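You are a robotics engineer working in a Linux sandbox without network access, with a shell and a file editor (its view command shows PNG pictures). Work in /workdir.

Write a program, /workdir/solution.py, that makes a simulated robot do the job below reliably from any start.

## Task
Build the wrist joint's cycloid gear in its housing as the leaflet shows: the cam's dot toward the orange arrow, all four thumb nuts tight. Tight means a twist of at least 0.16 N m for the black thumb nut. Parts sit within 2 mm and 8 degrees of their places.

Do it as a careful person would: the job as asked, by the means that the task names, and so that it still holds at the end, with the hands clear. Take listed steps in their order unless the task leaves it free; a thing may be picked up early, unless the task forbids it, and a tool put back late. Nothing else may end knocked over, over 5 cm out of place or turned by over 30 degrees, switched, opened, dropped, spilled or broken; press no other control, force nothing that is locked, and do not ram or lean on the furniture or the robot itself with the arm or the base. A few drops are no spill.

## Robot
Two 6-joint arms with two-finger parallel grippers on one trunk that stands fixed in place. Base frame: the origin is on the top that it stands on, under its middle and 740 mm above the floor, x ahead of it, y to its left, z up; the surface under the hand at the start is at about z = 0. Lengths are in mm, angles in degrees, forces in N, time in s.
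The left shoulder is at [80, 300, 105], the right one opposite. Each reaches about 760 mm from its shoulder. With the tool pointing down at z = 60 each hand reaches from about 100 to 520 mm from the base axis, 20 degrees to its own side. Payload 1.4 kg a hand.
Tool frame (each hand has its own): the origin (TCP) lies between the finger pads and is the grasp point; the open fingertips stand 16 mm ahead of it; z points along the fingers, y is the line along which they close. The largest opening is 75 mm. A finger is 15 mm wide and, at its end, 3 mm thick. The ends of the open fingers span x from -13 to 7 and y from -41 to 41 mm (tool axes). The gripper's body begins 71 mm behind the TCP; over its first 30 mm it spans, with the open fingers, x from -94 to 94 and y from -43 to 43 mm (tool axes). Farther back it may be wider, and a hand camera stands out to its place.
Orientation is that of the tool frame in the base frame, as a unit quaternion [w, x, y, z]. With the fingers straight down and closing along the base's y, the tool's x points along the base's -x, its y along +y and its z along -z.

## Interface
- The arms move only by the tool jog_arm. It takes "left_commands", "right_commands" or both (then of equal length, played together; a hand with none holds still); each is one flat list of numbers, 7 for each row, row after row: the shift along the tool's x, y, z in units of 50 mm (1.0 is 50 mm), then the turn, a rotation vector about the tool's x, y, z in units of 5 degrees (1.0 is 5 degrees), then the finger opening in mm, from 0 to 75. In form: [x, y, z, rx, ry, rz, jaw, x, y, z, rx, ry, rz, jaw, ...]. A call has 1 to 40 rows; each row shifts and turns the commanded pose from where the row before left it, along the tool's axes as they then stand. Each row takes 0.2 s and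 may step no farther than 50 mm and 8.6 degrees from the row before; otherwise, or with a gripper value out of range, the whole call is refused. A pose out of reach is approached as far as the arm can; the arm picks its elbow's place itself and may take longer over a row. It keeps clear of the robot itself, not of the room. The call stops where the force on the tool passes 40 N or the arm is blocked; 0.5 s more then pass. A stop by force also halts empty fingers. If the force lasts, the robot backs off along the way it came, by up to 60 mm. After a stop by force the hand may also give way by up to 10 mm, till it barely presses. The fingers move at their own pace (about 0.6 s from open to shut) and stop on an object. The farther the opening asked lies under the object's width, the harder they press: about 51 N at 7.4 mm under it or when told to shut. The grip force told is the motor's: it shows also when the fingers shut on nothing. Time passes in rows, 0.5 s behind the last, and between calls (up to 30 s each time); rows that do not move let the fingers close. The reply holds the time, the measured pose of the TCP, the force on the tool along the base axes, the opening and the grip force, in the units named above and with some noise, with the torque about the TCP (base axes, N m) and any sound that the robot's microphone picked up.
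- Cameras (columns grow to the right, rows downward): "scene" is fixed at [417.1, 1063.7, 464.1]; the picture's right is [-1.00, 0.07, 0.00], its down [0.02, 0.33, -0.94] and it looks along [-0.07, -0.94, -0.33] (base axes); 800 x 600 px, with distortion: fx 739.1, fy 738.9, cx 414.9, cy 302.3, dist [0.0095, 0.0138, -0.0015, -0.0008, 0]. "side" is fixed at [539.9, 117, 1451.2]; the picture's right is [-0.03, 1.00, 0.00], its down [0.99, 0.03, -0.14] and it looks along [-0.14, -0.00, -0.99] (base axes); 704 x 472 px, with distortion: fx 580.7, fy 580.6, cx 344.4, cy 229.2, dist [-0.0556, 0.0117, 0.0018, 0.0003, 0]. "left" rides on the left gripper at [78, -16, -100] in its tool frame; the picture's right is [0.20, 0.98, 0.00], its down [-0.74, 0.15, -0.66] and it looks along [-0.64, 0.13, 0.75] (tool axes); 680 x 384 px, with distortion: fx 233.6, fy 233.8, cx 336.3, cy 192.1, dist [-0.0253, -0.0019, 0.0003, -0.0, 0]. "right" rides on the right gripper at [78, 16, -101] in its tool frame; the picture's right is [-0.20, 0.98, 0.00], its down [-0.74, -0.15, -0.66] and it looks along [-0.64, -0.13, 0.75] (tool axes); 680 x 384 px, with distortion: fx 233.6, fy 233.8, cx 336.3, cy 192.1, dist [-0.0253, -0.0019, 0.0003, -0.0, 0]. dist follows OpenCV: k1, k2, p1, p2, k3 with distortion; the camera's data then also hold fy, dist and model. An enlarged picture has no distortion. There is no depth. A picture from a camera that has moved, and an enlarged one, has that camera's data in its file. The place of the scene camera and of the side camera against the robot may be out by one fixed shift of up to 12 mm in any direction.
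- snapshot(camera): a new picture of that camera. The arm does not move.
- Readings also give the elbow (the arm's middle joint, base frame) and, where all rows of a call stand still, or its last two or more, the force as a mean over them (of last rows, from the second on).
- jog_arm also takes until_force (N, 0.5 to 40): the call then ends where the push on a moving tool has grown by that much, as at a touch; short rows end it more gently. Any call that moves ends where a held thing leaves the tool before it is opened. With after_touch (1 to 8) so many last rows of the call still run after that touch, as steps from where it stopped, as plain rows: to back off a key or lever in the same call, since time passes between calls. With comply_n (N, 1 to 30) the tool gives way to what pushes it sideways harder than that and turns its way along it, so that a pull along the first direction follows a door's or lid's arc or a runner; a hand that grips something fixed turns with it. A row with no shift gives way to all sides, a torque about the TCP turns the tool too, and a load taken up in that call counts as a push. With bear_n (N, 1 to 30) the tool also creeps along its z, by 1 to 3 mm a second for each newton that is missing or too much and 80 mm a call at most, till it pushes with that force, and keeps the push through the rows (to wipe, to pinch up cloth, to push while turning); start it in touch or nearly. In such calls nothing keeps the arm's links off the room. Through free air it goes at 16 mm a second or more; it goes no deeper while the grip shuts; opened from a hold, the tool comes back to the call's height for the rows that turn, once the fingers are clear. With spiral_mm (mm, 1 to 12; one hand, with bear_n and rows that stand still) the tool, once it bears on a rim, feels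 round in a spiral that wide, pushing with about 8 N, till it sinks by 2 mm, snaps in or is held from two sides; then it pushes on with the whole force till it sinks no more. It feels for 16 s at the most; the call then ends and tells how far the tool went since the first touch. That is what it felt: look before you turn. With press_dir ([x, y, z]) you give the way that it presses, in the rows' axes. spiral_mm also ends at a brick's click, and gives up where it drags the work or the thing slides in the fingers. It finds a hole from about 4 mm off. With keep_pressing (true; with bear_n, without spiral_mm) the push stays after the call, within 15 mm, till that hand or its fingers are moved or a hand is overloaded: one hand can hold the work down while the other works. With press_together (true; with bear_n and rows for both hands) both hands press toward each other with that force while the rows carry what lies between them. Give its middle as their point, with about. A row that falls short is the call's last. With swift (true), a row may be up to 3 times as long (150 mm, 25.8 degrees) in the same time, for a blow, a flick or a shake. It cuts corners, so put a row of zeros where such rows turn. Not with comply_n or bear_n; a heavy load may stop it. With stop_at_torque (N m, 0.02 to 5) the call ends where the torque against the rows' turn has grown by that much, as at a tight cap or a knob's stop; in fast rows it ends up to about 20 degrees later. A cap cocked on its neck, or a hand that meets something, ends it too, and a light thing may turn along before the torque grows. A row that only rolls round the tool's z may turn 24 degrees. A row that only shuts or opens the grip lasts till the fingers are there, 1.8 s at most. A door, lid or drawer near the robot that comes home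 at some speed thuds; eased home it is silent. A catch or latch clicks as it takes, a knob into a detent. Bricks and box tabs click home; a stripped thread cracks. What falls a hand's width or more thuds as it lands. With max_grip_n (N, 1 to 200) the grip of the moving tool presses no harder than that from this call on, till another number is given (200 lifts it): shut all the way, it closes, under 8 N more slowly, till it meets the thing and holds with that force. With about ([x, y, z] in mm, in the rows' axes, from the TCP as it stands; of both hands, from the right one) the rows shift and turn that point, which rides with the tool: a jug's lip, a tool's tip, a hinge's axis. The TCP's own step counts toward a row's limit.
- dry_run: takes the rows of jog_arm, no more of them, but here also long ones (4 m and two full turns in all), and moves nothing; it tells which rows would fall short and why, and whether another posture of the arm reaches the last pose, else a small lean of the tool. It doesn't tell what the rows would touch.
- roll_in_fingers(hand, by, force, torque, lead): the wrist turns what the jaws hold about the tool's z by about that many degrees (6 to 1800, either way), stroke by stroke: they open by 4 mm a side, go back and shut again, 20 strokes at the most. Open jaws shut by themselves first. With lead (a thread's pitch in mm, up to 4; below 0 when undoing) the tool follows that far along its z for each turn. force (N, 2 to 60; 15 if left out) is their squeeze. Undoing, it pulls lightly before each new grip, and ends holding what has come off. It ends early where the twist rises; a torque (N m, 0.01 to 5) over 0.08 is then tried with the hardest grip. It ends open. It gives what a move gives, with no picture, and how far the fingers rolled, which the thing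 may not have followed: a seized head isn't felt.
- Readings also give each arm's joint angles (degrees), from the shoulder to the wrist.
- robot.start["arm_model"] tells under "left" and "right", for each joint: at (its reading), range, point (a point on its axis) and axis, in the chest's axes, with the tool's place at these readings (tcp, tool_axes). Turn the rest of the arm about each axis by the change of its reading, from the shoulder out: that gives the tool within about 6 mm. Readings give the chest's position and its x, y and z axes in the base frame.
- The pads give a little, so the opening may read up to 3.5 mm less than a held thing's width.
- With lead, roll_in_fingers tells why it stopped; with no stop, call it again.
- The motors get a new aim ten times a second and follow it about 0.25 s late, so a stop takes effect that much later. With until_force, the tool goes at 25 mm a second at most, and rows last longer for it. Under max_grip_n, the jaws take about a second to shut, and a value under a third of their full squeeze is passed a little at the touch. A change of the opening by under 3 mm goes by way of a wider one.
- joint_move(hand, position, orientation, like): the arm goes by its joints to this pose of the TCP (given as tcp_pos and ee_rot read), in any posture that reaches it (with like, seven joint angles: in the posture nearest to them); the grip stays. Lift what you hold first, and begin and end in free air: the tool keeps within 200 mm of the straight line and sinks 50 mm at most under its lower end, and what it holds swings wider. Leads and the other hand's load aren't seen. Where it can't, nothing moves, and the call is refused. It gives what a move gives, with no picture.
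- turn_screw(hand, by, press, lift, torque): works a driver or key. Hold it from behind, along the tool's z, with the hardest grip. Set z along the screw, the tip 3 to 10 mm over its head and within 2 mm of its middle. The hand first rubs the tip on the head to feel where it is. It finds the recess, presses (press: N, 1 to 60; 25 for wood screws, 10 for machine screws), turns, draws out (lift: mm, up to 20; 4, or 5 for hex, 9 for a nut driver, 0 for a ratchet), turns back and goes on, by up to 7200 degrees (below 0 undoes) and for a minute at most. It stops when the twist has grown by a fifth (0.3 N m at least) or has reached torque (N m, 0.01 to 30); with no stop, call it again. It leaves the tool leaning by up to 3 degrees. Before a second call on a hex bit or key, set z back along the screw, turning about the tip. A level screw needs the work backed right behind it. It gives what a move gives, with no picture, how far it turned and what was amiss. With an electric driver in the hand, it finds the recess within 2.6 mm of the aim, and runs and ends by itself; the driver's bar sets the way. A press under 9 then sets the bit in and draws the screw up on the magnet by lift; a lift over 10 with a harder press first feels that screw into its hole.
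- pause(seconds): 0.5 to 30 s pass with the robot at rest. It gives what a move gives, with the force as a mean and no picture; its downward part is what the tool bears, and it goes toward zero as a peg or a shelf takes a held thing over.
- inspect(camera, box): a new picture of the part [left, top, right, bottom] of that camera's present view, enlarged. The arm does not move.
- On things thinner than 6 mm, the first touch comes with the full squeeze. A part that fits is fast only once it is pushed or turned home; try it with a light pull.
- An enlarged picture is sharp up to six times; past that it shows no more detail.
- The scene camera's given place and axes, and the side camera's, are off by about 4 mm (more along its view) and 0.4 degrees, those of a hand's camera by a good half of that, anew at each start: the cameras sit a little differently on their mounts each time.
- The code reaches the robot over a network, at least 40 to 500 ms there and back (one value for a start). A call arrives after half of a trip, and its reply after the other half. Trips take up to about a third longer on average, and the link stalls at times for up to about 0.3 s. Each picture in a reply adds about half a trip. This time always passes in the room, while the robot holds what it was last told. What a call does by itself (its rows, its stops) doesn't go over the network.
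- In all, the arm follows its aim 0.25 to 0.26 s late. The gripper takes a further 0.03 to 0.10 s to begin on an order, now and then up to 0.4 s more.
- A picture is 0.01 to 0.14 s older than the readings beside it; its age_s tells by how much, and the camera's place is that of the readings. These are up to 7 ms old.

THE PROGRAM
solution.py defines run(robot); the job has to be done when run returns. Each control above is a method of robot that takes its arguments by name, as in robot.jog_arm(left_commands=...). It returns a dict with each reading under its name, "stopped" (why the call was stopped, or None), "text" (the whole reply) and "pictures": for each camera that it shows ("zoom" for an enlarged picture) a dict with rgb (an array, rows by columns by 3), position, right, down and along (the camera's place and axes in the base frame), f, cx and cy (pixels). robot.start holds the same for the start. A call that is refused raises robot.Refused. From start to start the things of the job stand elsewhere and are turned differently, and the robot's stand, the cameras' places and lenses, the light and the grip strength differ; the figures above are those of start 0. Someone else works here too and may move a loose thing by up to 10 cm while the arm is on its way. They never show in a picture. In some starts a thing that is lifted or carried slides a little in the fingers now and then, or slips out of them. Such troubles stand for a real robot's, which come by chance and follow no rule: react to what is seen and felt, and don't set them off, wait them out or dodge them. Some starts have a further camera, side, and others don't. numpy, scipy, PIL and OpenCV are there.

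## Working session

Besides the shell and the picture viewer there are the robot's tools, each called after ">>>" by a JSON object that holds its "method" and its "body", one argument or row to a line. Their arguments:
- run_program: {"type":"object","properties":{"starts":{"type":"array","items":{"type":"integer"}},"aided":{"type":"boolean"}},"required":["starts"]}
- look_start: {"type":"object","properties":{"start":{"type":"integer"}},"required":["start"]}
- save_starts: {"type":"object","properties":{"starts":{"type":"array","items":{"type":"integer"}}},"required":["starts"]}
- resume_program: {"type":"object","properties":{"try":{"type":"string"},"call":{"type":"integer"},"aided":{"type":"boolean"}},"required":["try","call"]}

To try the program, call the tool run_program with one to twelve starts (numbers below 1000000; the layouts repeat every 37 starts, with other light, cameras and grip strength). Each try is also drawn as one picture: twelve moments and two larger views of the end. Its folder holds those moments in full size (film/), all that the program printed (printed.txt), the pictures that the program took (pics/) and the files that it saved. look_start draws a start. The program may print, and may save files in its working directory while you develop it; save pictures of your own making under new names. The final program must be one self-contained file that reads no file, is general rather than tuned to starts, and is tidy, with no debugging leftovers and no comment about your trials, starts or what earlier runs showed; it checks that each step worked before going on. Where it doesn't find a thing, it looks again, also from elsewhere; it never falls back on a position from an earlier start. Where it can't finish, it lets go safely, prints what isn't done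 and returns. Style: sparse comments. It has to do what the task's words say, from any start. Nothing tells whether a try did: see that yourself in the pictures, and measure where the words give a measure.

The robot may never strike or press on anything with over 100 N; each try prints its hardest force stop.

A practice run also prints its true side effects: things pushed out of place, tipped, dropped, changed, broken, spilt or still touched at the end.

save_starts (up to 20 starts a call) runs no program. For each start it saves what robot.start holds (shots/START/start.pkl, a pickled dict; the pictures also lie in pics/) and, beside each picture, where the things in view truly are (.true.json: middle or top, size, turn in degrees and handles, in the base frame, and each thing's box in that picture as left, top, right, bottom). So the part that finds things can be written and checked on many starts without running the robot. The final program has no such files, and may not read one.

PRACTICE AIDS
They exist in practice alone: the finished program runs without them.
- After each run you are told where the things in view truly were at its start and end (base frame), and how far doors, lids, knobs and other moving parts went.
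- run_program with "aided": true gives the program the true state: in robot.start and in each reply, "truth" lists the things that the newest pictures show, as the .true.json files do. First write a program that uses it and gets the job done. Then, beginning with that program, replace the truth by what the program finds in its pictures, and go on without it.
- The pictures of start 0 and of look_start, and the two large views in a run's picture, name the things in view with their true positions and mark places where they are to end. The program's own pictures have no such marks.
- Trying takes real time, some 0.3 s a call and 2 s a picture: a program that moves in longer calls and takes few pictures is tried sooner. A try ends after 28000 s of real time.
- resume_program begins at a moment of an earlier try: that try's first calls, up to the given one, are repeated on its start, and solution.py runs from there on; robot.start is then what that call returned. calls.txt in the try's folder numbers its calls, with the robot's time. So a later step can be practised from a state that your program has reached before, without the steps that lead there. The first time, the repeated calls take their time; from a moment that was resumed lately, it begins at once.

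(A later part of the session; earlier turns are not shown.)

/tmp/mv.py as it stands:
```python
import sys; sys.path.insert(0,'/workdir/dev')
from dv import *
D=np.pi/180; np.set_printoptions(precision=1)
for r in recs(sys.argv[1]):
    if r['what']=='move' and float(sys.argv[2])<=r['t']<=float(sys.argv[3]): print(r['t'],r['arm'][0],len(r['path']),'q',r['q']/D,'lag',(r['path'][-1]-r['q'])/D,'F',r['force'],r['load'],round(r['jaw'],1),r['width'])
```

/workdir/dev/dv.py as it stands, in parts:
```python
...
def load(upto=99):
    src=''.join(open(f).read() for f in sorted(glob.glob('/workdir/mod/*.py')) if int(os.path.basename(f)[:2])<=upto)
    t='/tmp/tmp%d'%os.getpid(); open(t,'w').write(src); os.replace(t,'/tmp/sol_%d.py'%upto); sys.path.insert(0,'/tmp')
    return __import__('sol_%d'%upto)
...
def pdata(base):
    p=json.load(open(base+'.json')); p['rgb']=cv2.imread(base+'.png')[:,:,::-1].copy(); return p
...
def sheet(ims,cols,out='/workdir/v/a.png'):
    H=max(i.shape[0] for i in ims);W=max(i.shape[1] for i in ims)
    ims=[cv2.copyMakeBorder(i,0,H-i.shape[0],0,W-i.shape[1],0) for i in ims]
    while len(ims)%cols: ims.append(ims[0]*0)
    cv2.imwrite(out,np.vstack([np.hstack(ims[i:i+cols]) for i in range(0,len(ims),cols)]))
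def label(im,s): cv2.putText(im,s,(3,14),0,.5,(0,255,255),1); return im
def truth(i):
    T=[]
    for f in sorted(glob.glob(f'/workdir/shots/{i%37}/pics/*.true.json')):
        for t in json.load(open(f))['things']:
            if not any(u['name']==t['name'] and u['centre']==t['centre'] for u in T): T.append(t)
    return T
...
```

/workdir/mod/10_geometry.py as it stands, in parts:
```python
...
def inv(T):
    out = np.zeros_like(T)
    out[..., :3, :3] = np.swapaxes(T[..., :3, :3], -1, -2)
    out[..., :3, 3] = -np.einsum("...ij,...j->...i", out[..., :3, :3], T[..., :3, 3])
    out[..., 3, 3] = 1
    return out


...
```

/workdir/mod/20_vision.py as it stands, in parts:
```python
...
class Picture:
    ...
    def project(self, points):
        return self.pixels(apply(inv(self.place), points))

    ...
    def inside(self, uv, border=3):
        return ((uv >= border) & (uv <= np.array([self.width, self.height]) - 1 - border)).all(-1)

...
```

```bash
cd /workdir && sed -n 919,950p runs/016_start7/log.txt | cut -c1-220; echo ...; sed -n 1000,1034p runs/016_start7/log.txt | cut -c1-220; echo ...; sed -n 1136,1146p runs/016_start7/log.txt | cut -c1-220;  sed -n 1205,1248p runs/016_start7/log.txt | cut -c1-200
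```

```text
 971.5  253 tighten 2 right 21
 976.5  253   look 0.92 127 [ 0.46  0.58 -0.22 -1.43  0.21 -2.39] 318
 976.5  253   misfit thumb nut 0.95 86 319
 976.5  253 NUT 6.94 [-1.04  0.05] False
 979.1  253     steer [ -2.68   1.84 -26.29] -> [ 0.95 -1.12 -2.07] lag [ 0.05 -0.09 -0.36  0.31 -0.37  0.05] [ 1.7 -0.2  0.4]
 980.0  253     settle [-0.96  1.17  2.08] -> [ 0.58 -0.24  1.46]
 980.9  253     settle [ 0.58 -0.24  1.46] -> [ 0.31 -0.04  0.46]
 986.6  253     turn 20 [ 0.04 -0.04  0.05] 21.6 [ 0.71 -0.83  0.67] [-0.11  0.28  0.11 -0.23 -0.11  0.29]
 991.9  254   look 0.85 150 [ 0.27  0.28 -0.06 -0.14  0.11  0.38] 320
 991.9  254   misfit thumb nut 0.89 92 321
 991.9  254 NUT 5.74 [-0.95  0.03] False
 994.0  254     steer [-1.82  0.75 -0.8 ] -> [ 1.43 -1.04  0.86] lag [ 0.07 -0.12  0.35 -0.23 -0.4   0.09] [-0.6  0.7 -1. ]
 995.0  254     settle [-1.47  1.08 -0.85] -> [-0.67  0.17  2.03]
 995.9  254     settle [-0.67  0.17  2.03] -> [ 0.84 -1.15 -0.17]
 996.8  254     settle [ 0.84 -1.15 -0.17] -> [ 0.45 -0.68  0.32]
1002.7  254     turn 20 [ 0.05 -0.13  0.04] 21.7 [ 0.15 -0.76  1.38] [-0.17  0.16  0.16 -0.22 -0.44  0.44]
1008.0  254   look 0.84 153 [ 0.03  0.04  0.07  0.14  0.1  -0.45] 322
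1008.0  255   misfit thumb nut 0.92 92 323
1008.0  255 NUT 5.5 [-0.92  0.2 ] False
1010.1  255     steer [-2.06  1.14 -1.33] -> [ 1.23 -0.94  1.65] lag [ 0.11  0.03  0.32 -0.17 -0.27 -0.13] [-0.5  0.   0.2]
1011.0  255     settle [-1.28  0.95 -1.65] -> [-0.53  0.54  0.85]
1016.8  255     turn 20 [ 0.   -0.11  0.02] 21.5 [ 1.55 -0.97  1.2 ] [-0.17  0.32 -0.11  0.01  0.02  0.87]
1022.1  255   look 0.82 154 [0.02 0.11 0.01 0.56 0.01 0.32] 324
1022.1  255   misfit thumb nut 0.9 92 325
1022.1  255 NUT 4.83 [-0.84  0.21] False
1024.4  255     steer [-2.9   0.32 -0.47] -> [ 2.14 -1.35 -0.71] lag [ 0.32  0.02 -0.19  0.32 -0.07  0.32] [2.9 3.1 0.3]
1025.3  255     settle [-2.17  1.34  0.71] -> [-0.72  0.12  0.98]
1031.1  255     turn 20 [-0.13 -0.04  0.03] 21.4 [ 2.88 -0.89  1.39] [-0.13  0.25 -0.13 -0.03  0.54  0.79]
1036.4  256   look 0.85 151 [ 0.04 -0.02  0.02 -0.26  0.13 -0.09] 326
1036.4  256   misfit thumb nut 0.95 92 327
1036.4  256 NUT 4.51 [-0.86  0.15] False
1038.8  256     steer [-2.56  1.81 -2.03] -> [ 1.04 -1.64 -1.41] lag [ 0.26 -0.13 -0.14  0.02 -0.06  0.27] [2.3 1.4 1.1]
...
1153.7  262     turn 20 [-0.08 -0.02 -0.02] 21.4 [ 1.48 -0.66  0.77] [ 0.19  0.07  0.3  -0.28  0.85  1.17]
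1159.1  262   look 0.85 154 [ 0.09  0.02  0.08 -0.53  0.71 -0.05] 342
1159.1  263   misfit thumb nut 0.93 92 343
1159.1  263 NUT 1.05 [-0.96  0.08] False
1161.7  263     steer [-5.28  4.09 -2.68] -> [ 4.38 -2.89  2.82] lag [ 0.75 -0.28  1.04 -0.73  0.04  0.91] [-1.1  0.5  0.3]
1162.6  263     settle [-4.4   2.88 -2.82] -> [-0.5   1.    2.21]
1163.5  263     settle [-0.5   1.    2.21] -> [0.17 1.28 2.02]
1164.4  263     settle [0.17 1.28 2.02] -> [ 0.75 -0.66 -0.81]
1168.9  263     turn 11 [-0.14 -0.14  0.03] 21.8 [ 1.65 -0.79 -0.74] [ 0.05  0.35  0.27 -0.64  0.26  1.32]
1170.0  263     turn 13 [-0.16 -0.12  0.07] 21.8 [ 1.31 -1.22 -0.68] [ 0.03  0.3   0.35 -0.64  0.17  1.26]
1171.2  263     turn 15 [-0.27  0.    0.03] 21.8 [ 0.94 -1.45 -0.51] [ 0.09  0.32  0.29 -0.52  0.27  1.2 ]
1172.2  263     turn 17 [-0.47  0.07  0.02] 21.7 [ 0.51 -1.44 -0.35] [ 0.15  0.24  0.38 -0.51  0.39  1.31]
1173.3  263     turn 19 [ 0.09 -0.1   0.01] 21.7 [ 0.11 -1.45  0.1 ] [ 0.19  0.21  0.34 -0.42  0.4   1.3 ]
1174.2  263     turn 20 [ 0.25 -0.18  0.01] 21.7 [-0.28 -1.35 -0.01] [ 0.33 -0.1   0.8  -0.8   0.62  1.5 ]
1179.5  263   look 0.81 155 [ 0.01 -0.13  0.1  -0.04 -0.12  0.03] 344
1179.5  264   misfit thumb nut 0.9 93 345
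1179.5  264 NUT 0.74 [-0.79 -0.01] False
1181.9  264     steer [-5.41  3.43 -1.3 ] -> [ 3.99 -3.88 -0.44] lag [ 0.87 -0.11  0.06 -0.05  0.14  0.94] [0.4 0.8 0.2]
1182.8  264     settle [-3.99  3.86  0.44] -> [-0.22  1.16  0.02]
1183.7  264     settle [-0.22  1.16  0.02] -> [0.28 0.56 0.21]
1186.4  264     turn 2 [0.05 0.03 0.01] 21.5 [ 2.35  1.07 -0.42] [ 0.33 -0.05  0.75 -1.32  0.29  0.92]
1187.5  264     turn 4 [-0.05 -0.28  0.03] 21.5 [ 2.4   0.24 -0.21] [ 0.39 -0.14  0.84 -1.35  0.53  1.1 ]
1188.7  264     turn 6 [ 0.05 -0.12  0.08] 21.5 [ 2.39 -0.39 -0.47] [ 0.28 -0.02  0.72 -1.2   0.3   0.97]
1189.8  264     turn 8 [ 0.02 -0.14  0.06] 21.5 [ 2.29 -0.56 -0.38] [ 0.18 -0.12  0.84 -1.32  0.21  0.81]
1190.9  264     turn 10 [-0.04 -0.14  0.1 ] 21.5 [ 2.02 -1.02 -0.18] [ 0.2   0.06  0.54 -0.98  0.35  0.9 ]
1192.0  264     turn 12 [ 0.04 -0.06  0.02] 21.5 [ 1.81 -1.11 -0.05] [ 0.1  -0.02  0.64 -1.03  0.28  0.98]
1193.1  264     turn 14 [-0.22 -0.13  0.06] 21.5 [ 1.23 -1.34 -0.01] [ 0.17  0.05  0.54 -0.79  0.5   1.29]
1194.2  264     turn 16 [-0.27  0.04  0.14] 21.5 [ 0.79 -1.38  0.49] [ 0.23  0.05  0.44 -0.5   0.71  1.94]
1195.2  264     turn 18 [-0.29  0.05  0.29] 21.5 [ 0.6  -1.3   0.39] [0.13 0.36 0.02 0.18 0.63 3.23]
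1200.1  264   look 0.85 157 [-0.04 -0.   -0.02  0.27 -0.14  0.12] 346
1200.1  264   misfit thumb nut 0.91 92 347
1200.1  264 NUT 0.47 [-0.76 -0.05] True
1203.0  264     steer [ 0.  0. 35.] -> [ 3.08 -4.3   2.52] lag [ 0.73  0.06  0.49 -0.55 -0.09  1.  ] [-0.1  0.3 -0.3]
1203.0  264 tighten 0 right 20
1204.8  265   look 0.71 298 [ 0.48  0.56 -0.29 -0.43 -0.75 -3.18] 348
...
1419.3  275   misfit thumb nut 0.8 98 377
1419.3  275 NUT 1.19 [-0.72 -0.62] False
1421.6  275     steer [-4.43  1.75 -1.9 ] -> [ 4.41 -2.22 -0.65] lag [ 0.59 -1.14  1.52 -0.79  0.26  0.5 ] [0.7 0.  0.2]
1422.5  275     settle [-4.39  2.2   0.64] -> [-1.14  1.32  1.8 ]
1423.4  275     settle [-1.14  1.32  1.8 ] -> [-0.84 -0.33 -0.73]
1424.3  276     settle [-0.84 -0.33 -0.73] -> [-0.05 -0.25 -0.56]
1429.6  276     turn 17 [-0.06  0.06  0.28] 21.9 [-4.38  1.36  2.81] [0.73 0.17 0.19 1.22 0.69 3.17]
1434.6  276   look 0.74 329 [ 0.02 -0.   -0.03 -0.08 -0.13  0.06] 378
1434.6  276   misfit thumb nut 0.81 98 379
1434.6  276 NUT 1.07 [-0.6  -0.58] True
1437.7  276     steer [ 0.  0. 35.] -> [ 3.   -2.51  1.12] lag [ 0.41 -0.65  1.28 -0.72 -0.11  0.48] [-1.8  0.1 -1. ]
1589.7  284 NUT 1.18 [-0.51  0.15] False
1592.5  284     steer [-5.23  2.62  0.05] -> [ 3.47 -2.86 -0.5 ] lag [ 0.83 -0.75  0.77 -0.37  0.13  0.91] [0.9 0.7 1.6]
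1593.3  284     settle [-3.43  2.85  0.5 ] -> [-0.76  1.82  0.68]
1594.3  284     settle [-0.76  1.82  0.68] -> [-0.16  0.21  0.73]
1600.0  284     turn 17 [-0.15 -0.06  0.07] 21.5 [ 4.69 -0.68  1.57] [ 0.61 -0.44  0.54 -1.59  1.74  1.26]
1601.1  284     turn 19 [0.03 0.11 0.06] 21.5 [ 4.29 -0.76  1.53] [ 0.57 -0.35  0.42 -1.29  1.89  1.17]
1602.2  284     turn 21 [-0.07 -0.16  0.06] 21.5 [ 3.97 -0.92  1.56] [ 0.4  -0.67  0.79 -1.47  1.72  1.18]
1603.3  284     turn 23 [ 0.16 -0.26  0.03] 21.5 [ 3.39 -1.12  1.76] [ 0.6  -0.71  0.75 -1.22  2.1   1.43]
1604.5  284     turn 25 [ 0.21 -0.06  0.05] 21.5 [ 3.28 -1.27  1.45] [ 0.44 -0.59  0.71 -0.98  1.87  1.51]
1605.6  284     turn 27 [ 0.08 -0.38  0.04] 21.5 [ 2.71 -1.12  1.8 ] [ 0.56 -0.55  0.58 -0.62  1.91  1.69]
1606.6  284     turn 28 [ 0.17 -0.34  0.  ] 21.5 [ 2.55 -0.98  1.62] [ 0.62 -0.37  0.42 -0.38  1.94  1.49]
1613.5  284   look 0.79 191 [-0.22  0.03  0.11 -0.25  0.12  0.21] 398
1613.5  284   misfit thumb nut 0.97 90 399
1613.5  284 NUT 0.41 [-0.71  0.26] False
1615.8  284     steer [-4.14  3.45 -0.59] -> [ 2.95 -4.32 -0.14] lag [ 1.09 -0.18  0.19 -0.01  0.19  1.15] [-1.  -0.3 -0.2]
1616.7  284     settle [-2.95  4.28  0.13] -> [-1.8   0.79  0.1 ]
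1617.6  284     settle [-1.8   0.79  0.1 ] -> [-0.31  0.22  0.65]
1620.3  284     turn 2 [ 0.13 -0.05  0.03] 21.4 [2.86 1.79 0.99] [ 0.77  0.34  0.06 -0.55  0.41  1.32]
1621.4  284     turn 4 [ 0.16 -0.18  0.05] 21.4 [2.6  2.12 1.25] [ 0.65  0.13  0.25 -0.93  0.56  0.93]
1622.5  284     turn 6 [ 0.08 -0.4   0.03] 21.4 [3.58 2.   1.51] [ 0.74  0.09  0.19 -1.06  0.75  0.96]
1623.6  284     turn 8 [-0.08 -0.2   0.08] 21.4 [4.2  1.78 1.61] [ 0.65  0.25 -0.06 -0.94  0.75  0.83]
1624.7  284     turn 10 [-0.16 -0.31  0.08] 21.4 [4.5  1.31 1.52] [ 0.53 -0.01  0.21 -1.31  0.79  0.98]
1625.8  284     turn 12 [-0.12 -0.28  0.06] 21.4 [4.77 0.75 1.54] [ 0.45 -0.2   0.38 -1.53  0.85  0.94]
1626.9  284     turn 14 [-0.15 -0.15  0.04] 21.4 [ 5.02 -0.05  1.39] [ 0.57 -0.28  0.46 -1.64  1.27  1.17]
1628.0  284     turn 16 [ 0.   -0.03  0.04] 21.4 [ 4.74 -0.51  1.42] [ 0.55 -0.33  0.48 -1.57  1.48  1.12]
1629.1  284     turn 18 [0.2  0.09 0.05] 21.4 [ 4.81 -0.77  1.23] [ 0.47 -0.34  0.5  -1.54  1.6   0.97]
1630.2  284     turn 20 [ 0.19 -0.07  0.03] 21.4 [ 4.01 -1.24  1.44] [ 0.62 -0.67  0.79 -1.62  1.97  1.26]
1631.2  284     turn 22 [0.07 0.03 0.06] 21.4 [ 3.95 -1.19  1.55] [ 0.41 -0.45  0.53 -1.17  1.79  1.14]
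1632.4  284     turn 24 [0.08 0.08 0.06] 21.4 [ 3.3  -1.55  1.11] [ 0.53 -0.4   0.55 -1.01  1.96  1.3 ]
1633.5  284     turn 26 [ 0.2  -0.3   0.02] 21.4 [ 2.81 -1.38  1.22] [ 0.54 -0.43  0.58 -0.77  1.92  1.54]
1634.7  285     turn 28 [-0.08  0.04  0.03] 21.4 [ 2.65 -1.33  1.07] [ 0.56 -0.32  0.49 -0.49  1.9   1.55]
1641.6  285   look 0.78 192 [ 0.12 -0.05 -0.1   0.64 -0.02 -0.  ] 400
1641.6  285   misfit thumb nut 0.94 90 401
1641.6  285 NUT 0.22 [-0.65  0.24] False
1644.1  285     steer [-4.49  2.34 -0.35] -> [ 3.59 -3.21 -1.02] lag [ 0.93 -0.37  0.21  0.21  0.19  0.98] [ 2.5  1.1 -0.2]
1645.0  285     settle [-3.59  3.17  1.02] -> [-1.81  2.26 -0.11]
1645.9  285     settle [-1.81  2.26 -0.11] -> [-0.21  0.07  0.6 ]
1648.6  285     turn 2 [ 0.04 -0.26  0.03] 21.5 [2.58 1.78 0.8 ] [ 0.82  0.07  0.44 -0.93  0.6   1.21]
1649.7  285     turn 4 [ 0.09 -0.48  0.15] 21.5 [3.17 1.72 1.  ] [ 0.83  0.2   0.22 -0.96  0.71  1.7 ]
1650.8  285     turn 6 [ 0.   -0.49  0.31] 21.5 [3.73 1.85 1.1 ] [ 0.55  0.62 -0.35 -0.75  0.51  2.57]
1653.3  286   look 0.79 195 [-0.08  0.11  0.02 -0.39  0.12 -0.19] 402
1653.3  286   misfit thumb nut 0.98 85 403
1653.3  286 NUT -0.25 [-0.65  0.17] True
1656.3  286     steer [ 0.  0. 35.] -> [ 2.14 -4.3  -0.94] lag [ 0.83  0.04 -0.27  0.32 -0.14  0.78] [-0.2  0.  -1.1]
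```

```bash
cd /workdir && python3 /tmp/mv.py runs/016_start7 976 1010 | cut -c1-200; grep -n "time\| 97[0-9]\.\| 98[0-9]\.\| 99[0-9]\." runs/016_start7/calls.txt | head -30 | cut -c1-160
```

```text
738:738 970.2 s jog_arm
739:739 971.5 s jog_arm
740:740 971.7 s inspect
741:741 972.2 s inspect
742:742 976.5 s jog_arm
743:743 976.7 s inspect
744:744 977.2 s inspect
745:745 979.1 s jog_arm
746:746 980.0 s jog_arm
747:747 980.9 s jog_arm
748:748 982.0 s jog_arm
749:749 986.6 s jog_arm
750:750 991.9 s jog_arm
751:751 992.1 s inspect
752:752 992.7 s inspect
753:753 994.0 s jog_arm
754:754 995.0 s jog_arm
755:755 995.9 s jog_arm
756:756 996.8 s jog_arm
757:757 998.0 s jog_armTraceback (most recent call last):
  File "/tmp/mv.py", line 4, in <module>
    for r in recs(sys.argv[1]):
             ~~~~^^^^^^^^^^^^^
  File "/workdir/dev/dv.py", line 35, in recs
    with open(f'/workdir/runs/{run}/rec.pkl','rb') as f:
         ~~~~^^^^^^^^^^^^^^^^^^^^^^^^^^^^^^^^^^^^^
FileNotFoundError: [Errno 2] No such file or directory: '/workdir/runs/runs/016_start7/rec.pkl'
```

```bash
cd /workdir && grep -n -A3 "press" runs/016_start34/log.txt | head -12 | cut -c1-200; grep -n -A1 "press" runs/016_start28/log.txt | head -9 | cut -c1-200; cat dev/plan.py | head -60; cat dev/dv.py
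```

```text
551: 627.5  220   press [ 0.77  0.16 -1.7 ] [-0.2  0.7  1. ]
552- 630.6  220   pulled [-52.98  16.26 -11.25] [0.9 0.2 0.2] [-52.23  17.22   0.  ]
553- 632.2  220     steer [ 0.  0. 42.] -> [-2.13 -0.22 -0.46] lag [-0.14 -0.22 -0.26  0.14 -0.37  0.05] [ 0.5 -0.7 -1.3]
554- 632.2  221 PLAN disc 0 6.27 False 10.0
--
572: 657.6  229   press [ 0.44 -0.02 -1.75] [ 0.2 -0.9  0.3]
573- 660.6  229   pulled [-52.21  16.18 -11.22] [ 0.8 -0.7 -0.6] [-52.21  17.3    0.  ]
574- 662.2  229     steer [ 0.  0. 42.] -> [-1.97  0.57 -2.97] lag [-0.19 -0.35 -0.24  0.1  -0.29  0.03] [ 0.   0.3 -0.8]
575- 662.2  230 PLAN disc 0 8.69 False 10.0
--
597: 688.9  237   press [ 1.38 -1.52 -1.36] [ 0.6  0.1 -1.2]
598- 691.9  237   pulled [-51.96  14.39 -11.02] [ 1.2  0.2 -0.8] [-52.22  17.28   0.  ]
687: 945.9  227   press [ 1.25 -0.55 -1.5 ] [-4.3 -0.4  1. ]
688- 949.3  227   pulled [-54.11  -9.46 -10.61] [ 2.4  1.1 -1.4] [-54.19  -9.4    0.  ]
--
722: 991.2  241   press [ 0.64 -0.32 -1.43] [-1.7 -0.7  0.6]
723- 994.6  241   pulled [-53.86  -8.51 -11.07] [ 1.8  0.3 -0.5] [-54.21  -9.31   0.  ]
--
751:1032.6  252   press [ 1.65 -0.1  -1.62] [-1.3  0.6  1.3]
752-1035.9  252   pulled [-52.17  -8.1  -10.93] [ 1.9 -0.6 -0.6] [-54.15  -9.6    0.  ]
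--
from dv import *
S=load(75); from sol_75 import *
G=pickle.load(open('gt.pkl','rb'))
class R: pass
NAMES={'eccentric cam':CAM,'bronze roller':ROLLER,'cycloid disc':DISC,'output flange':FLANGE,'ball bearing':BEARING,'gear cover':COVER,'black thumb nut':NUT}
def make(st,cls=Planner):
    r=R(); r.start=pickle.load(open(f'/workdir/shots/{st}/start.pkl','rb')); P=cls(r); room=P.room
    H=G[st][0]; room.housing=upright(H[0,3],H[1,3],56,yaw_of(H)); x=(inv(H)@G[st][1])[0,3]; room.leaflet=room.housing@LEAFLET_PLACE@shift(x)
    for t in truth(st):
        room.things.append(Thing(NAMES[t['name']],upright(*t['centre'][:2],0,t.get('turn_deg',t.get('yaw',0))*DEG)))
    P.bare[:]=(abs(apply(inv(room.housing),P.cells))[:,:2]<(450,290)).all(1)
    for a in P.arms: a.q=a.rest
    return P
if __name__=='__main__':
  for st in map(int,sys.argv[1:]):
    P=make(st); room=P.room; out=[]; t0=time.time(); nrel=0
    for kind in KINDS:
        for seat in range(len(kind.seats)):
            L=room.loose(kind)
            if not L: continue
            th=min(L,key=lambda t:norm(t.pose[:2,3]-room.housing[:2,3])); p=P.plan(th,seat); nrel+=not p.direct
            d=min(norm(th.pose[:3,3]-a.foot) for a in P.arms); h=abs(apply(inv(room.housing),th.pose[:3,3])[:2]).max()
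            q=p.arm.joints(th.pose@p.grasp) if p.arm else np.zeros(6); sn=p.arm.strain(q) if p.arm else 9
            if p.cost>13 or sn>1: out.append('%s:%.0f%s(d%d h%d e%d s%.1f)'%(kind.name[:3],p.cost,'*'*(not p.direct)+'s'*(p.spare<10),d,h,np.nan_to_num(q[2])/DEG,sn))
            th.seat=seat; th.pose=room.housing@kind.seats[seat]
    print(st,'%.0fs'%(time.time()-t0),'rel',nrel,*out,flush=True)
import glob,json,pickle,sys,os,time
import numpy as np, cv2
def load(upto=99):
    src=''.join(open(f).read() for f in sorted(glob.glob('/workdir/mod/*.py')) if int(os.path.basename(f)[:2])<=upto)
    t='/tmp/tmp%d'%os.getpid(); open(t,'w').write(src); os.replace(t,'/tmp/sol_%d.py'%upto); sys.path.insert(0,'/tmp')
    return __import__('sol_%d'%upto)
np.set_printoptions(precision=2,suppress=True,linewidth=200)
def pdata(base):
    p=json.load(open(base+'.json')); p['rgb']=cv2.imread(base+'.png')[:,:,::-1].copy(); return p
def draw(S,pic,items,sc=1,gain=1.0,crop=None):
    im=cv2.resize(pic.rgb[:,:,::-1],None,fx=sc,fy=sc,interpolation=cv2.INTER_CUBIC)
    if gain!=1: im=(255*(im/255.)**(1/gain)).astype('u1')
    allu=[]
    for it,col in zip(items,[(0,0,255),(0,255,0),(255,0,255),(0,255,255)]*20):
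        _,uv,_=S.outline(pic,*it); allu.append(uv)
        for u in uv: cv2.circle(im,tuple(int(x) for x in ((u+.5)*sc-.5)*16),16,col,-1,cv2.LINE_AA,4)
    if crop and len(allu[0]):
        u=allu[0]*sc; c=(u.min(0)+u.max(0))/2; w=np.ptp(u,axis=0).max()*.62
        M=np.array([[crop/2/w,0,crop/2-c[0]*crop/2/w],[0,crop/2/w,crop/2-c[1]*crop/2/w]]); im=cv2.warpAffine(im,M,(crop,crop),flags=cv2.INTER_CUBIC)
    return im
def sheet(ims,cols,out='/workdir/v/a.png'):
    H=max(i.shape[0] for i in ims);W=max(i.shape[1] for i in ims)
    ims=[cv2.copyMakeBorder(i,0,H-i.shape[0],0,W-i.shape[1],0) for i in ims]
    while len(ims)%cols: ims.append(ims[0]*0)
    cv2.imwrite(out,np.vstack([np.hstack(ims[i:i+cols]) for i in range(0,len(ims),cols)]))
def label(im,s): cv2.putText(im,s,(3,14),0,.5,(0,255,255),1); return im
def truth(i):
    T=[]
    for f in sorted(glob.glob(f'/workdir/shots/{i%37}/pics/*.true.json')):
        for t in json.load(open(f))['things']:
            if not any(u['name']==t['name'] and u['centre']==t['centre'] for u in T): T.append(t)
    return T
def recs(run):
    out=[]
    with open(f'/workdir/runs/{run}/rec.pkl','rb') as f:
        while True:
            try: out.append(pickle.load(f))
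            except EOFError: return out
_IDX={}
def recpic(S,run,r):
    import zlib
    if run not in _IDX:
        c=f'/tmp/idx_{run}.pkl'
        if not os.path.exists(c): pickle.dump({zlib.crc32(cv2.imread(f)[::8,::8,::-1].tobytes()):f[:-4] for f in glob.glob(f'/workdir/runs/{run}/pics/*.png')},open(c,'wb'))
        _IDX[run]=pickle.load(open(c,'rb'))
    p=S.Picture(pdata(_IDX[run][r['key']])); p.place=r['place']
    if r['mount'] is not None: p.hand=(S.hand_shape(r['jaw']),r['mount'])
    return p
```

```bash
cd /workdir && cat dev/fp2.py; grep -n "survey" runs/016_start5/log.txt | wc -l; grep "blob gold" runs/016_start5/log.txt | cut -c1-120 | tail -22; cat > /tmp/s5.py <<'E'
import sys; sys.path.insert(0,'/workdir/dev')
from dv import *
S=load(90)
d,arms,room,things=pickle.load(open('/workdir/runs/016_start5/cam.state','rb')) if False else (0,0,0,0)
import glob
ims=[]
for f in sorted(glob.glob('/workdir/runs/016_start5/pics/*.json')):
    if 'true' in f or 'zoom' in f or 'scene' in f or 'side' in f: continue
    p=S.Picture(pdata(f[:-5])); uv=p.project(np.array([[440,141,8.]]))[0]
    if p.inside(uv,20) and p.place[0,3]>330:
        im=p.rgb[:,:,::-1]; M=np.array([[3,0,150-3*uv[0]],[0,3,150-3*uv[1]]]); ims.append(label(cv2.warpAffine(im,M,(300,300)),f[-16:-5]+str(p.place[:3,3].round())))
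print(len(ims)); sheet(ims[:15],5)
E
python3 /tmp/s5.py
```

```text
from dv import *
S=load(); D=S.DEG
out=pickle.load(open('/tmp/fp.pkl','rb')); rows=[]
for o in out:
    r=o['r']; p=recpic(S,o['run'],r); k=next(k for k in S.KINDS if k.name==o['c'][0])
    import dv; f=dv._IDX[o['run']][r['key']]; n=int(os.path.basename(f).split('_')[0])
    ws=[w for w in glob.glob(os.path.dirname(f)+'/*t.json') if int(os.path.basename(w).split('_')[0])<n]
    w=S.Picture(pdata(max(ws,key=lambda w:int(os.path.basename(w).split('_')[0]))[:-5])); w.place=p.place
    m=S.colours(p,S.table_tone(w))
    pts,uv,_=S.outline(p,k.shape,r['pose'])
    if len(uv)<8: continue
    hull=cv2.convexHull(uv.astype(np.int32)); ins=cv2.fillConvexPoly(np.zeros(p.rgb.shape[:2],'u1'),hull,1)
    a=np.sqrt(ins.sum())/6; di=cv2.distanceTransform(ins,cv2.DIST_L2,3); do=cv2.distanceTransform(1-ins,cv2.DIST_L2,3)
    core=di>a/3; ring=(do>a/2)&(do<1.5*a)
    if not core.any(): continue
    rows.append((o['c'][0],o['c'][1],o['c'][2],o['d']<15,m[k.colour][core].mean(),m['table'][core].mean(),m[k.colour][ring].mean(),m['table'][ring].mean(),o['run'][9:],o['t'],o['name']))
pickle.dump(rows,open('/tmp/fp2.pkl','wb'))
for k in S.KINDS:
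    X=np.array([r[4:8] for r in rows if r[0]==k.name and r[3] and r[2]>.68])
    print(k.name,len(X),'in',np.percentile(X[:,0],[0,10,50]),'tab in',np.percentile(X[:,1],[50,100]),'ring',np.percentile(X[:,2],[50,90,100]),'tab ring',np.percentile(X[:,3],[0,10,50]))
for r in rows:
    if not r[3] and r[2]>.66: print(r[:3],np.array(r[4:8]),r[8:])
151
 120.8   70 blob gold [225.99 245.87   8.  ] 0.96 roller
 120.8   70 blob gold [260.37  47.54   8.  ] 1.05 roller
 147.2   89 blob gold [352.59 258.03   8.  ] 1.03 roller
 147.2   89 blob gold [406.25 249.93   8.  ] 1.15 roller
 147.2   89 blob gold [412.49 355.5    8.  ] 1.18 roller
 147.2   90 blob gold [202.64 435.57   8.  ] 1.16 roller
 177.7  107 blob gold [462.11 196.54   8.  ] 0.65 roller
 219.5  127 blob gold [231.37 234.38   8.  ] 0.63 roller
3
```

```bash
cd /workdir && cat > /tmp/s5.py <<'E'
import sys; sys.path.insert(0,'/workdir/dev')
from dv import *
S=load(90)
import glob
ims=[];tot=0
for f in sorted(glob.glob('/workdir/runs/016_start5/pics/*.json')):
    if 'true' in f or 'zoom' in f or 'scene' in f or 'side' in f: continue
    p=S.Picture(pdata(f[:-5])); uv=p.project(np.array([[440,141,8.]]))[0]; tot+=1
    if p.inside(uv,20) and p.place[0,3]>230:
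        im=p.rgb[:,:,::-1]; M=np.array([[3,0,150-3*uv[0]],[0,3,150-3*uv[1]]]); ims.append(label(cv2.warpAffine(im,M,(300,300)),f[-14:-5]+str(p.place[:3,3].round())))
print(len(ims),tot); sheet(ims[:10],5)
E
python3 /tmp/s5.py; grep "survey" runs/016_start5/log.txt | sed -n '1,20p;100,104p' | cut -c1-110; python3 - <<'E'
import pickle,sys
sys.path.insert(0,'/workdir/dev')
from dv import *
G=pickle.load(open('/workdir/dev/gt.pkl','rb'))
for st in range(37):
    H=G[st][0]; out=[]
    for t in truth(st):
        l=np.linalg.inv(H)@np.r_[t['centre'],1]
        d=min(np.hypot(t['centre'][0]-60,t['centre'][1]-y) for y in (300,-300))
        if abs(l[:2]).max()<100: out.append('%s near %d'%(t['name'].split()[-1],abs(l[:2]).max()))
        if d>660: out.append('%s FAR %d'%(t['name'].split()[-1],d))
    if out: print(st,H[:2,3].round(),*out,sep='; ')
E
```

```text
74 177
 120.8   87 survey right [ 39.89 -14.83 112.99  66.   -19.5   21.7 ] ['roller', 'cover', 'thumb nut']
 147.2   94 survey left [ 14.78 -15.8  103.16  83.46  14.11 -38.31] ['roller', 'cover', 'thumb nut']
 160.2  106 survey right [ 47.27 -22.39 111.72  75.01   0.37 -10.35] ['roller']
 177.7  107 survey left [ 35.48 -14.81 110.1   65.16  21.4   11.64] ['roller']
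 184.0  109 survey right [14.16 -5.91 94.39 73.4   7.27 18.6 ] ['roller']
 187.6  110 survey right [ 16.89   1.85  81.83  81.65 -28.87  42.71] ['roller']
 194.8  119 survey left [28.71 17.66 72.49 83.71 18.76 70.82] ['roller']
 206.1  122 survey left [12.1  10.79 89.01 75.66 22.5  73.99] ['roller']
 214.2  124 survey right [ 39.77  -0.59  83.78  77.77  -3.81 -27.07] ['roller']
 219.5  129 survey right [ 26.8   12.72  80.04  79.55 -13.07 -95.65] []
 219.5  129 STATE survey
 571.6  205 survey left [-48.54  -3.41  91.56  76.61   6.73 -50.96] ['roller']
 575.0  207 survey left [-38.12 -20.93 100.87  82.99   9.89 -46.58] ['roller']
 579.1  208 survey left [-37.34 -31.41 108.18  77.7    7.82 -92.26] ['roller']
 581.9  209 survey left [-42.95 -26.5  104.31  74.28   2.18 -77.99] ['roller']
 584.9  211 survey left [-18.51 -10.6  103.07  59.48  16.38 -90.93] ['roller']
 589.7  212 survey left [-23.47 -13.87 102.82  42.32   9.87 -83.05] ['roller']
 592.8  214 survey left [-31.75   4.15  97.37  69.07 -11.09 -96.64] ['roller']
 600.7  215 survey right [ 12.9   11.12  77.81  75.54 -23.29 -22.11] ['roller']
 603.5  218 survey right [ 28.59   4.6   79.3   80.69  13.74 -11.1 ] ['roller']
 989.3  385 survey right [ 49.23   7.38  84.73  69.79 -12.4  -49.04] ['roller']
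 999.0  386 survey left [-3.79 11.04 89.62 68.88  5.06 35.44] ['roller']
1005.5  387 survey right [ 35.38  17.34  75.75  66.1    9.75 -20.51] ['roller']
1009.0  391 survey right [ 26.33  -7.86 111.45  62.15 -11.25 -61.05] ['roller']
1014.2  395 survey right [ 37.11 -13.48 111.73  73.18 -10.48 -47.38] ['roller']
0; [354. 123.]; cam near 97; roller FAR 673
2; [ 323. -211.]; roller near 99
3; [356. 130.]; cam near 91; roller near 94; nut near 89
4; [ 327. -184.]; roller near 82
5; [370. 121.]; roller near 69; roller near 92
6; [352. 120.]; roller near 72
7; [ 373. -135.]; nut FAR 668
8; [363. 122.]; cam near 95; roller near 93; roller near 95
9; [369. -71.]; roller near 94; flange FAR 688
10; [365.  56.]; disc FAR 660; bearing near 97
11; [393.  87.]; roller near 87
12; [377. -64.]; bearing near 81; nut near 93
14; [355. 118.]; roller near 80; nut near 91
15; [321.  95.]; roller near 72; roller near 94
16; [363. 119.]; roller near 79
17; [ 365. -119.]; roller near 76
18; [378. -64.]; roller near 95; nut FAR 731
19; [356.  47.]; roller FAR 668; roller near 95; roller near 84; nut near 91
20; [276. 163.]; roller near 82; flange near 95
21; [ 380. -141.]; roller near 92; nut FAR 710
22; [ 377. -132.]; roller near 94; roller near 92; roller near 89; flange near 85; nut near 98
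23; [376. -63.]; roller near 70; bearing FAR 669; nut FAR 702
24; [354. 131.]; roller near 99; roller near 99
25; [379. 124.]; roller near 96; roller near 74; roller near 76
26; [401.  84.]; cam near 90; roller near 82
27; [381. -68.]; roller near 93; bearing FAR 693
28; [371. -65.]; bearing FAR 720
30; [370. 127.]; roller near 79; roller near 81
31; [356. 117.]; roller near 98; roller near 92
32; [385. -65.]; roller near 80; bearing near 86; nut near 94
33; [366.  50.]; roller near 95
34; [362.  54.]; roller near 92; disc FAR 706
35; [ 315. -213.]; roller near 98; bearing near 94
36; [359. 115.]; roller near 71; roller near 78
```

View /workdir/v/a.png

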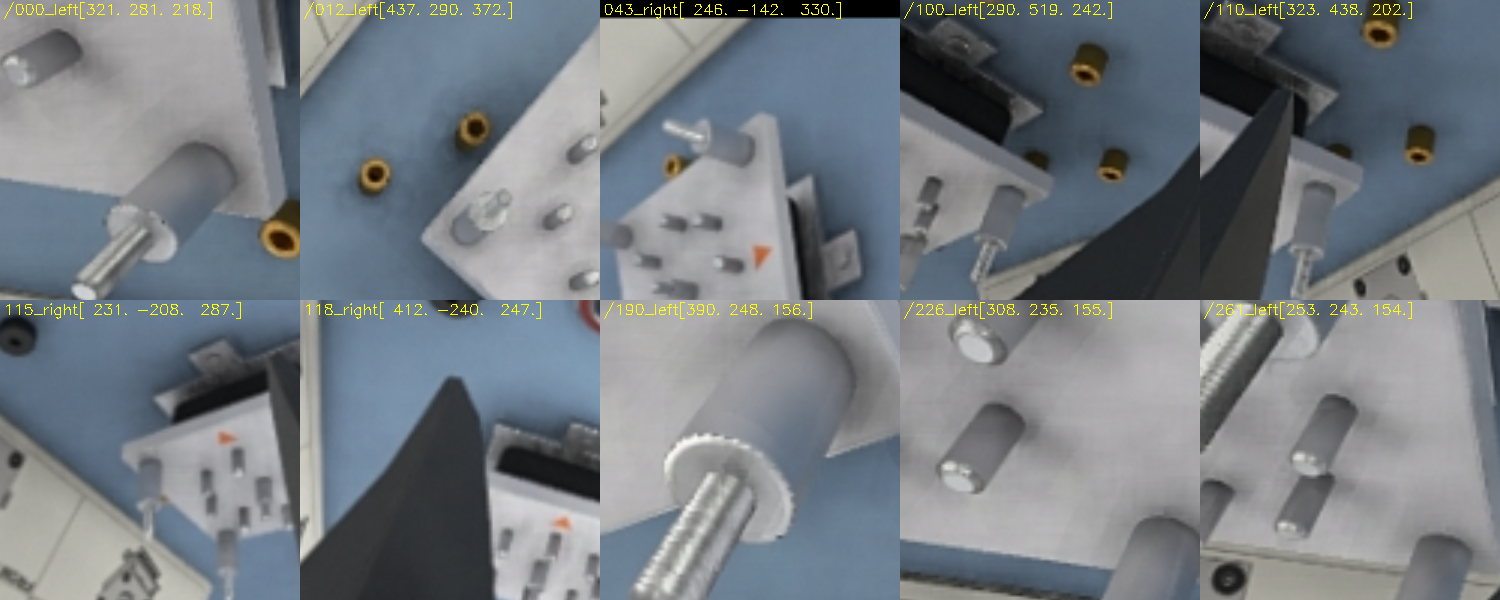

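```bash
cd /workdir && grep -h "  !\|TROUBLE\|ANEW" runs/016_start*/log.txt | cut -c12-330 | sed 's/[0-9.]\+/N/g' | sort | uniq -c | sort -rn | head -24; grep -n -B6 -A14 "left the" runs/016_start18/log.txt | cut -c1-210 | head -60
```

```text
     28  TROUBLE no thumb nut can be got at
     14  TROUBLE no roller is to be seen
      3  TROUBLE the right arm was stopped: stopped in row N (right hand): the held thing left the tool; the commanded pose is now the measured one
      3  TROUBLE a thumb nut is not gripped
      3    ! stopped in row N (right hand): the held thing left the tool; the commanded pose is now the measured one
      2  ANEW [-N  N -N  N -N -N]
      1  TROUBLE the thumb nut has left the fingers
      1  TROUBLE the right arm was stopped: out of reach
      1  TROUBLE the left arm was stopped: stopped in row N (left hand): the held thing left the tool; the commanded pose is now the measured one
      1  ANEW [-N -N -N -N -N   -N]
      1  ANEW [ N -N -N  N -N -N]
      1  ANEW [ N -N -N  N   N  N]
      1    ! stopped in row N (left hand): the held thing left the tool; the commanded pose is now the measured one
      1    ! right hand out of reach, approached as far as the arm can: row N (row N: the arm would meet the robot's body; short by N mm and N degrees)
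      1    ! heard: thud
632- 752.2  232   at [ 0.52 -0.02  0.4 ] lag [-0.39 -0.66  0.39 -0.13 -0.35 -0.3 ]
633- 754.1  232   width 39.6 [-0.65  0.05  0.5 ]
634- 755.6  232     steer [-2.9  -2.6  20.03] -> [-0.11 -0.56 -3.83] lag [ 0.12 -0.71 -0.21  0.31  0.07 -0.06] [ 0.2  0.1 -2.6]
635- 757.1  232     steer [-2.49 -1.7  25.56] -> [-0.46  0.56  1.09] lag [ 0.13 -0.76  0.09 -0.    0.37  0.06] [ 0.4 -0.2 -1.4]
636- 757.1  232   hold disc 0.93 337 [-0.97 -0.18  0.34] [ 0.51 -0.38 -0.17] 233
637- 761.2  233   ! heard: thud
638: 761.2  233   ! stopped in row 8 (right hand): the held thing left the tool; the commanded pose is now the measured one
639- 762.1  233 ANEW [-0.03  0.12 -0.36  0.34 -0.06 -0.02]
640: 762.1  233 TROUBLE the right arm was stopped: stopped in row 8 (right hand): the held thing left the tool; the commanded pose is now the measured one
641- 763.0  233 LOST disc [362.14 -64.82 126.77]
642- 766.4  236   ident disc 0 0.79 410 [216.17 -78.43   1.48] 9.43 234
643- 766.4  236 blob orange [213.28 -77.58   9.  ] 0.72 disc
644- 766.4  237   ident cam 0 0.45 44 [476.91 346.15  -0.01] -122.92 235
645- 766.4  237   ident thumb nut 0 0.5 22 [480.61 346.29  -0.03] 0.0 236
646- 766.4  237 blob black [456.32 331.35   9.  ] 0.12 None
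647- 766.4  237 survey right [45.11  8.78 73.08 72.51 -9.98 69.87] []
648- 766.4  238 PLAN disc 0 1.37 True 10.0
649- 775.5  239   ident disc 0 0.91 393 [214.31 -76.61   2.13] 9.67 237
650- 775.5  239 sight disc right q [ 57.03  -1.13 116.56  54.47  -4.26 -27.52] moved [ 0.    0.    0.24 -1.54  2.1   2.13] lag [-0.18 -0.   -0.24  0.15 -0.02 -0.32]
651- 778.6  239     steer [ -0.5    4.17 -22.71] -> [0.77 1.1  1.79] lag [ 0.03 -0.03  0.45 -0.25 -0.01 -0.18] [ 0.1 -0.3  0.2]
652- 779.9  239     steer [ -0.71   0.03 -14.74] -> [0.11 0.83 1.83] lag [-0.06  0.13  0.31 -0.26 -0.03 -0.27] [ 0.1 -0.7  0. ]
653- 780.8  239     settle [-0.11 -0.59 -4.83] -> [-0.19 -0.38 -0.33]
654- 780.8  239   at [-0.43 -0.16 -0.26] lag [-0.03  0.02  0.27 -0.09 -0.01 -0.32]
--
895-1002.9  276     settle [ 0.94 -0.2  -0.98] -> [ 0.91 -0.26  1.78]
896-1003.8  276     settle [ 0.91 -0.26  1.78] -> [-0.04 -0.43  0.21]
897-1003.8  276   at [0.06 0.41 0.2 ] lag [-0.11  0.52 -0.55  0.12 -0.18 -0.02]
898-1005.4  276   width 21.7 [-0.24  0.17  0.47]
899-1006.8  276     steer [-2.06  0.19 20.34] -> [-1.49  0.62 -3.86] lag [ 0.01 -0.45 -0.17 -0.06  0.21  0.26] [ 0.5 -0.4 -0.3]
900-1008.5  276     steer [-0.39 -0.29 25.77] -> [-0.65 -0.81  2.13] lag [ 0.06  0.01 -0.41 -0.   -0.03  0.02] [-2.8  1.4 -0.8]
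901:1008.5  276 TROUBLE the thumb nut has left the fingers
902:1009.4  276   ! stopped in row 1 (right hand): the held thing left the tool; the commanded pose is now the measured one
903-1010.3  276 ANEW [-0.03  0.01 -0.44  0.31 -0.01 -0.02]
904:1010.3  276 TROUBLE the right arm was stopped: stopped in row 1 (right hand): the held thing left the tool; the commanded pose is now the measured one
905-1011.2  276 LOST thumb nut [ 478.58 -375.41   45.13]
906-1011.2  278 PLAN thumb nut 1 3.54 True 10.0
907-1014.8  279   ident cam 0 0.38 121 [ 708.97 -572.77   -0.33] 153.58 306
908-1014.8  279   ident thumb nut 0 0.32 103 [ 712.57 -575.16   -0.54] -0.0 307
909-1014.8  280   ident cam 90 0.81 121 [ 746.69 -601.1     9.47] -135.41 308
910-1014.8  280   ident thumb nut 90 0.78 128 [ 729.06 -599.75   11.3 ] -136.18 309
911-1014.8  281   ident cam 180 0.38 112 [ 747.48 -610.1    18.14] 0.0 310
912-1014.8  281   ident thumb nut 180 0.34 123 [ 726.72 -589.62   14.96] 0.0 311
913-1014.8  281 blob black [ 708.4  -578.88    9.  ] 0.14 cam
914-1014.8  282   ident thumb nut 0 0.9 96 [ 640.16 -424.93   -0.02] 0.0 312
915-1014.8  282   ident thumb nut 90 0.56 94 [ 650.7  -422.1     9.37] -161.55 313
916-1014.8  282   ident thumb nut 180 0.61 122 [ 640.94 -425.19   20.32] 0.0 314
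917-1014.8  282 sight thumb nut right q [-11.71  50.32  49.27  44.59  -0.63   0.22] moved [ 0.    0.    0.   -5.32 -1.76 -0.02] lag [-0.05  0.53 -0.27  0.05  0.16 -0.12]
918-1021.7  282     steer [  2.34  -4.15 -28.51] -> [0.74 0.89 3.23] lag [-0.1   0.18  0.31 -0.23 -0.05 -0.2 ] [1.1 0.6 1. ]
```

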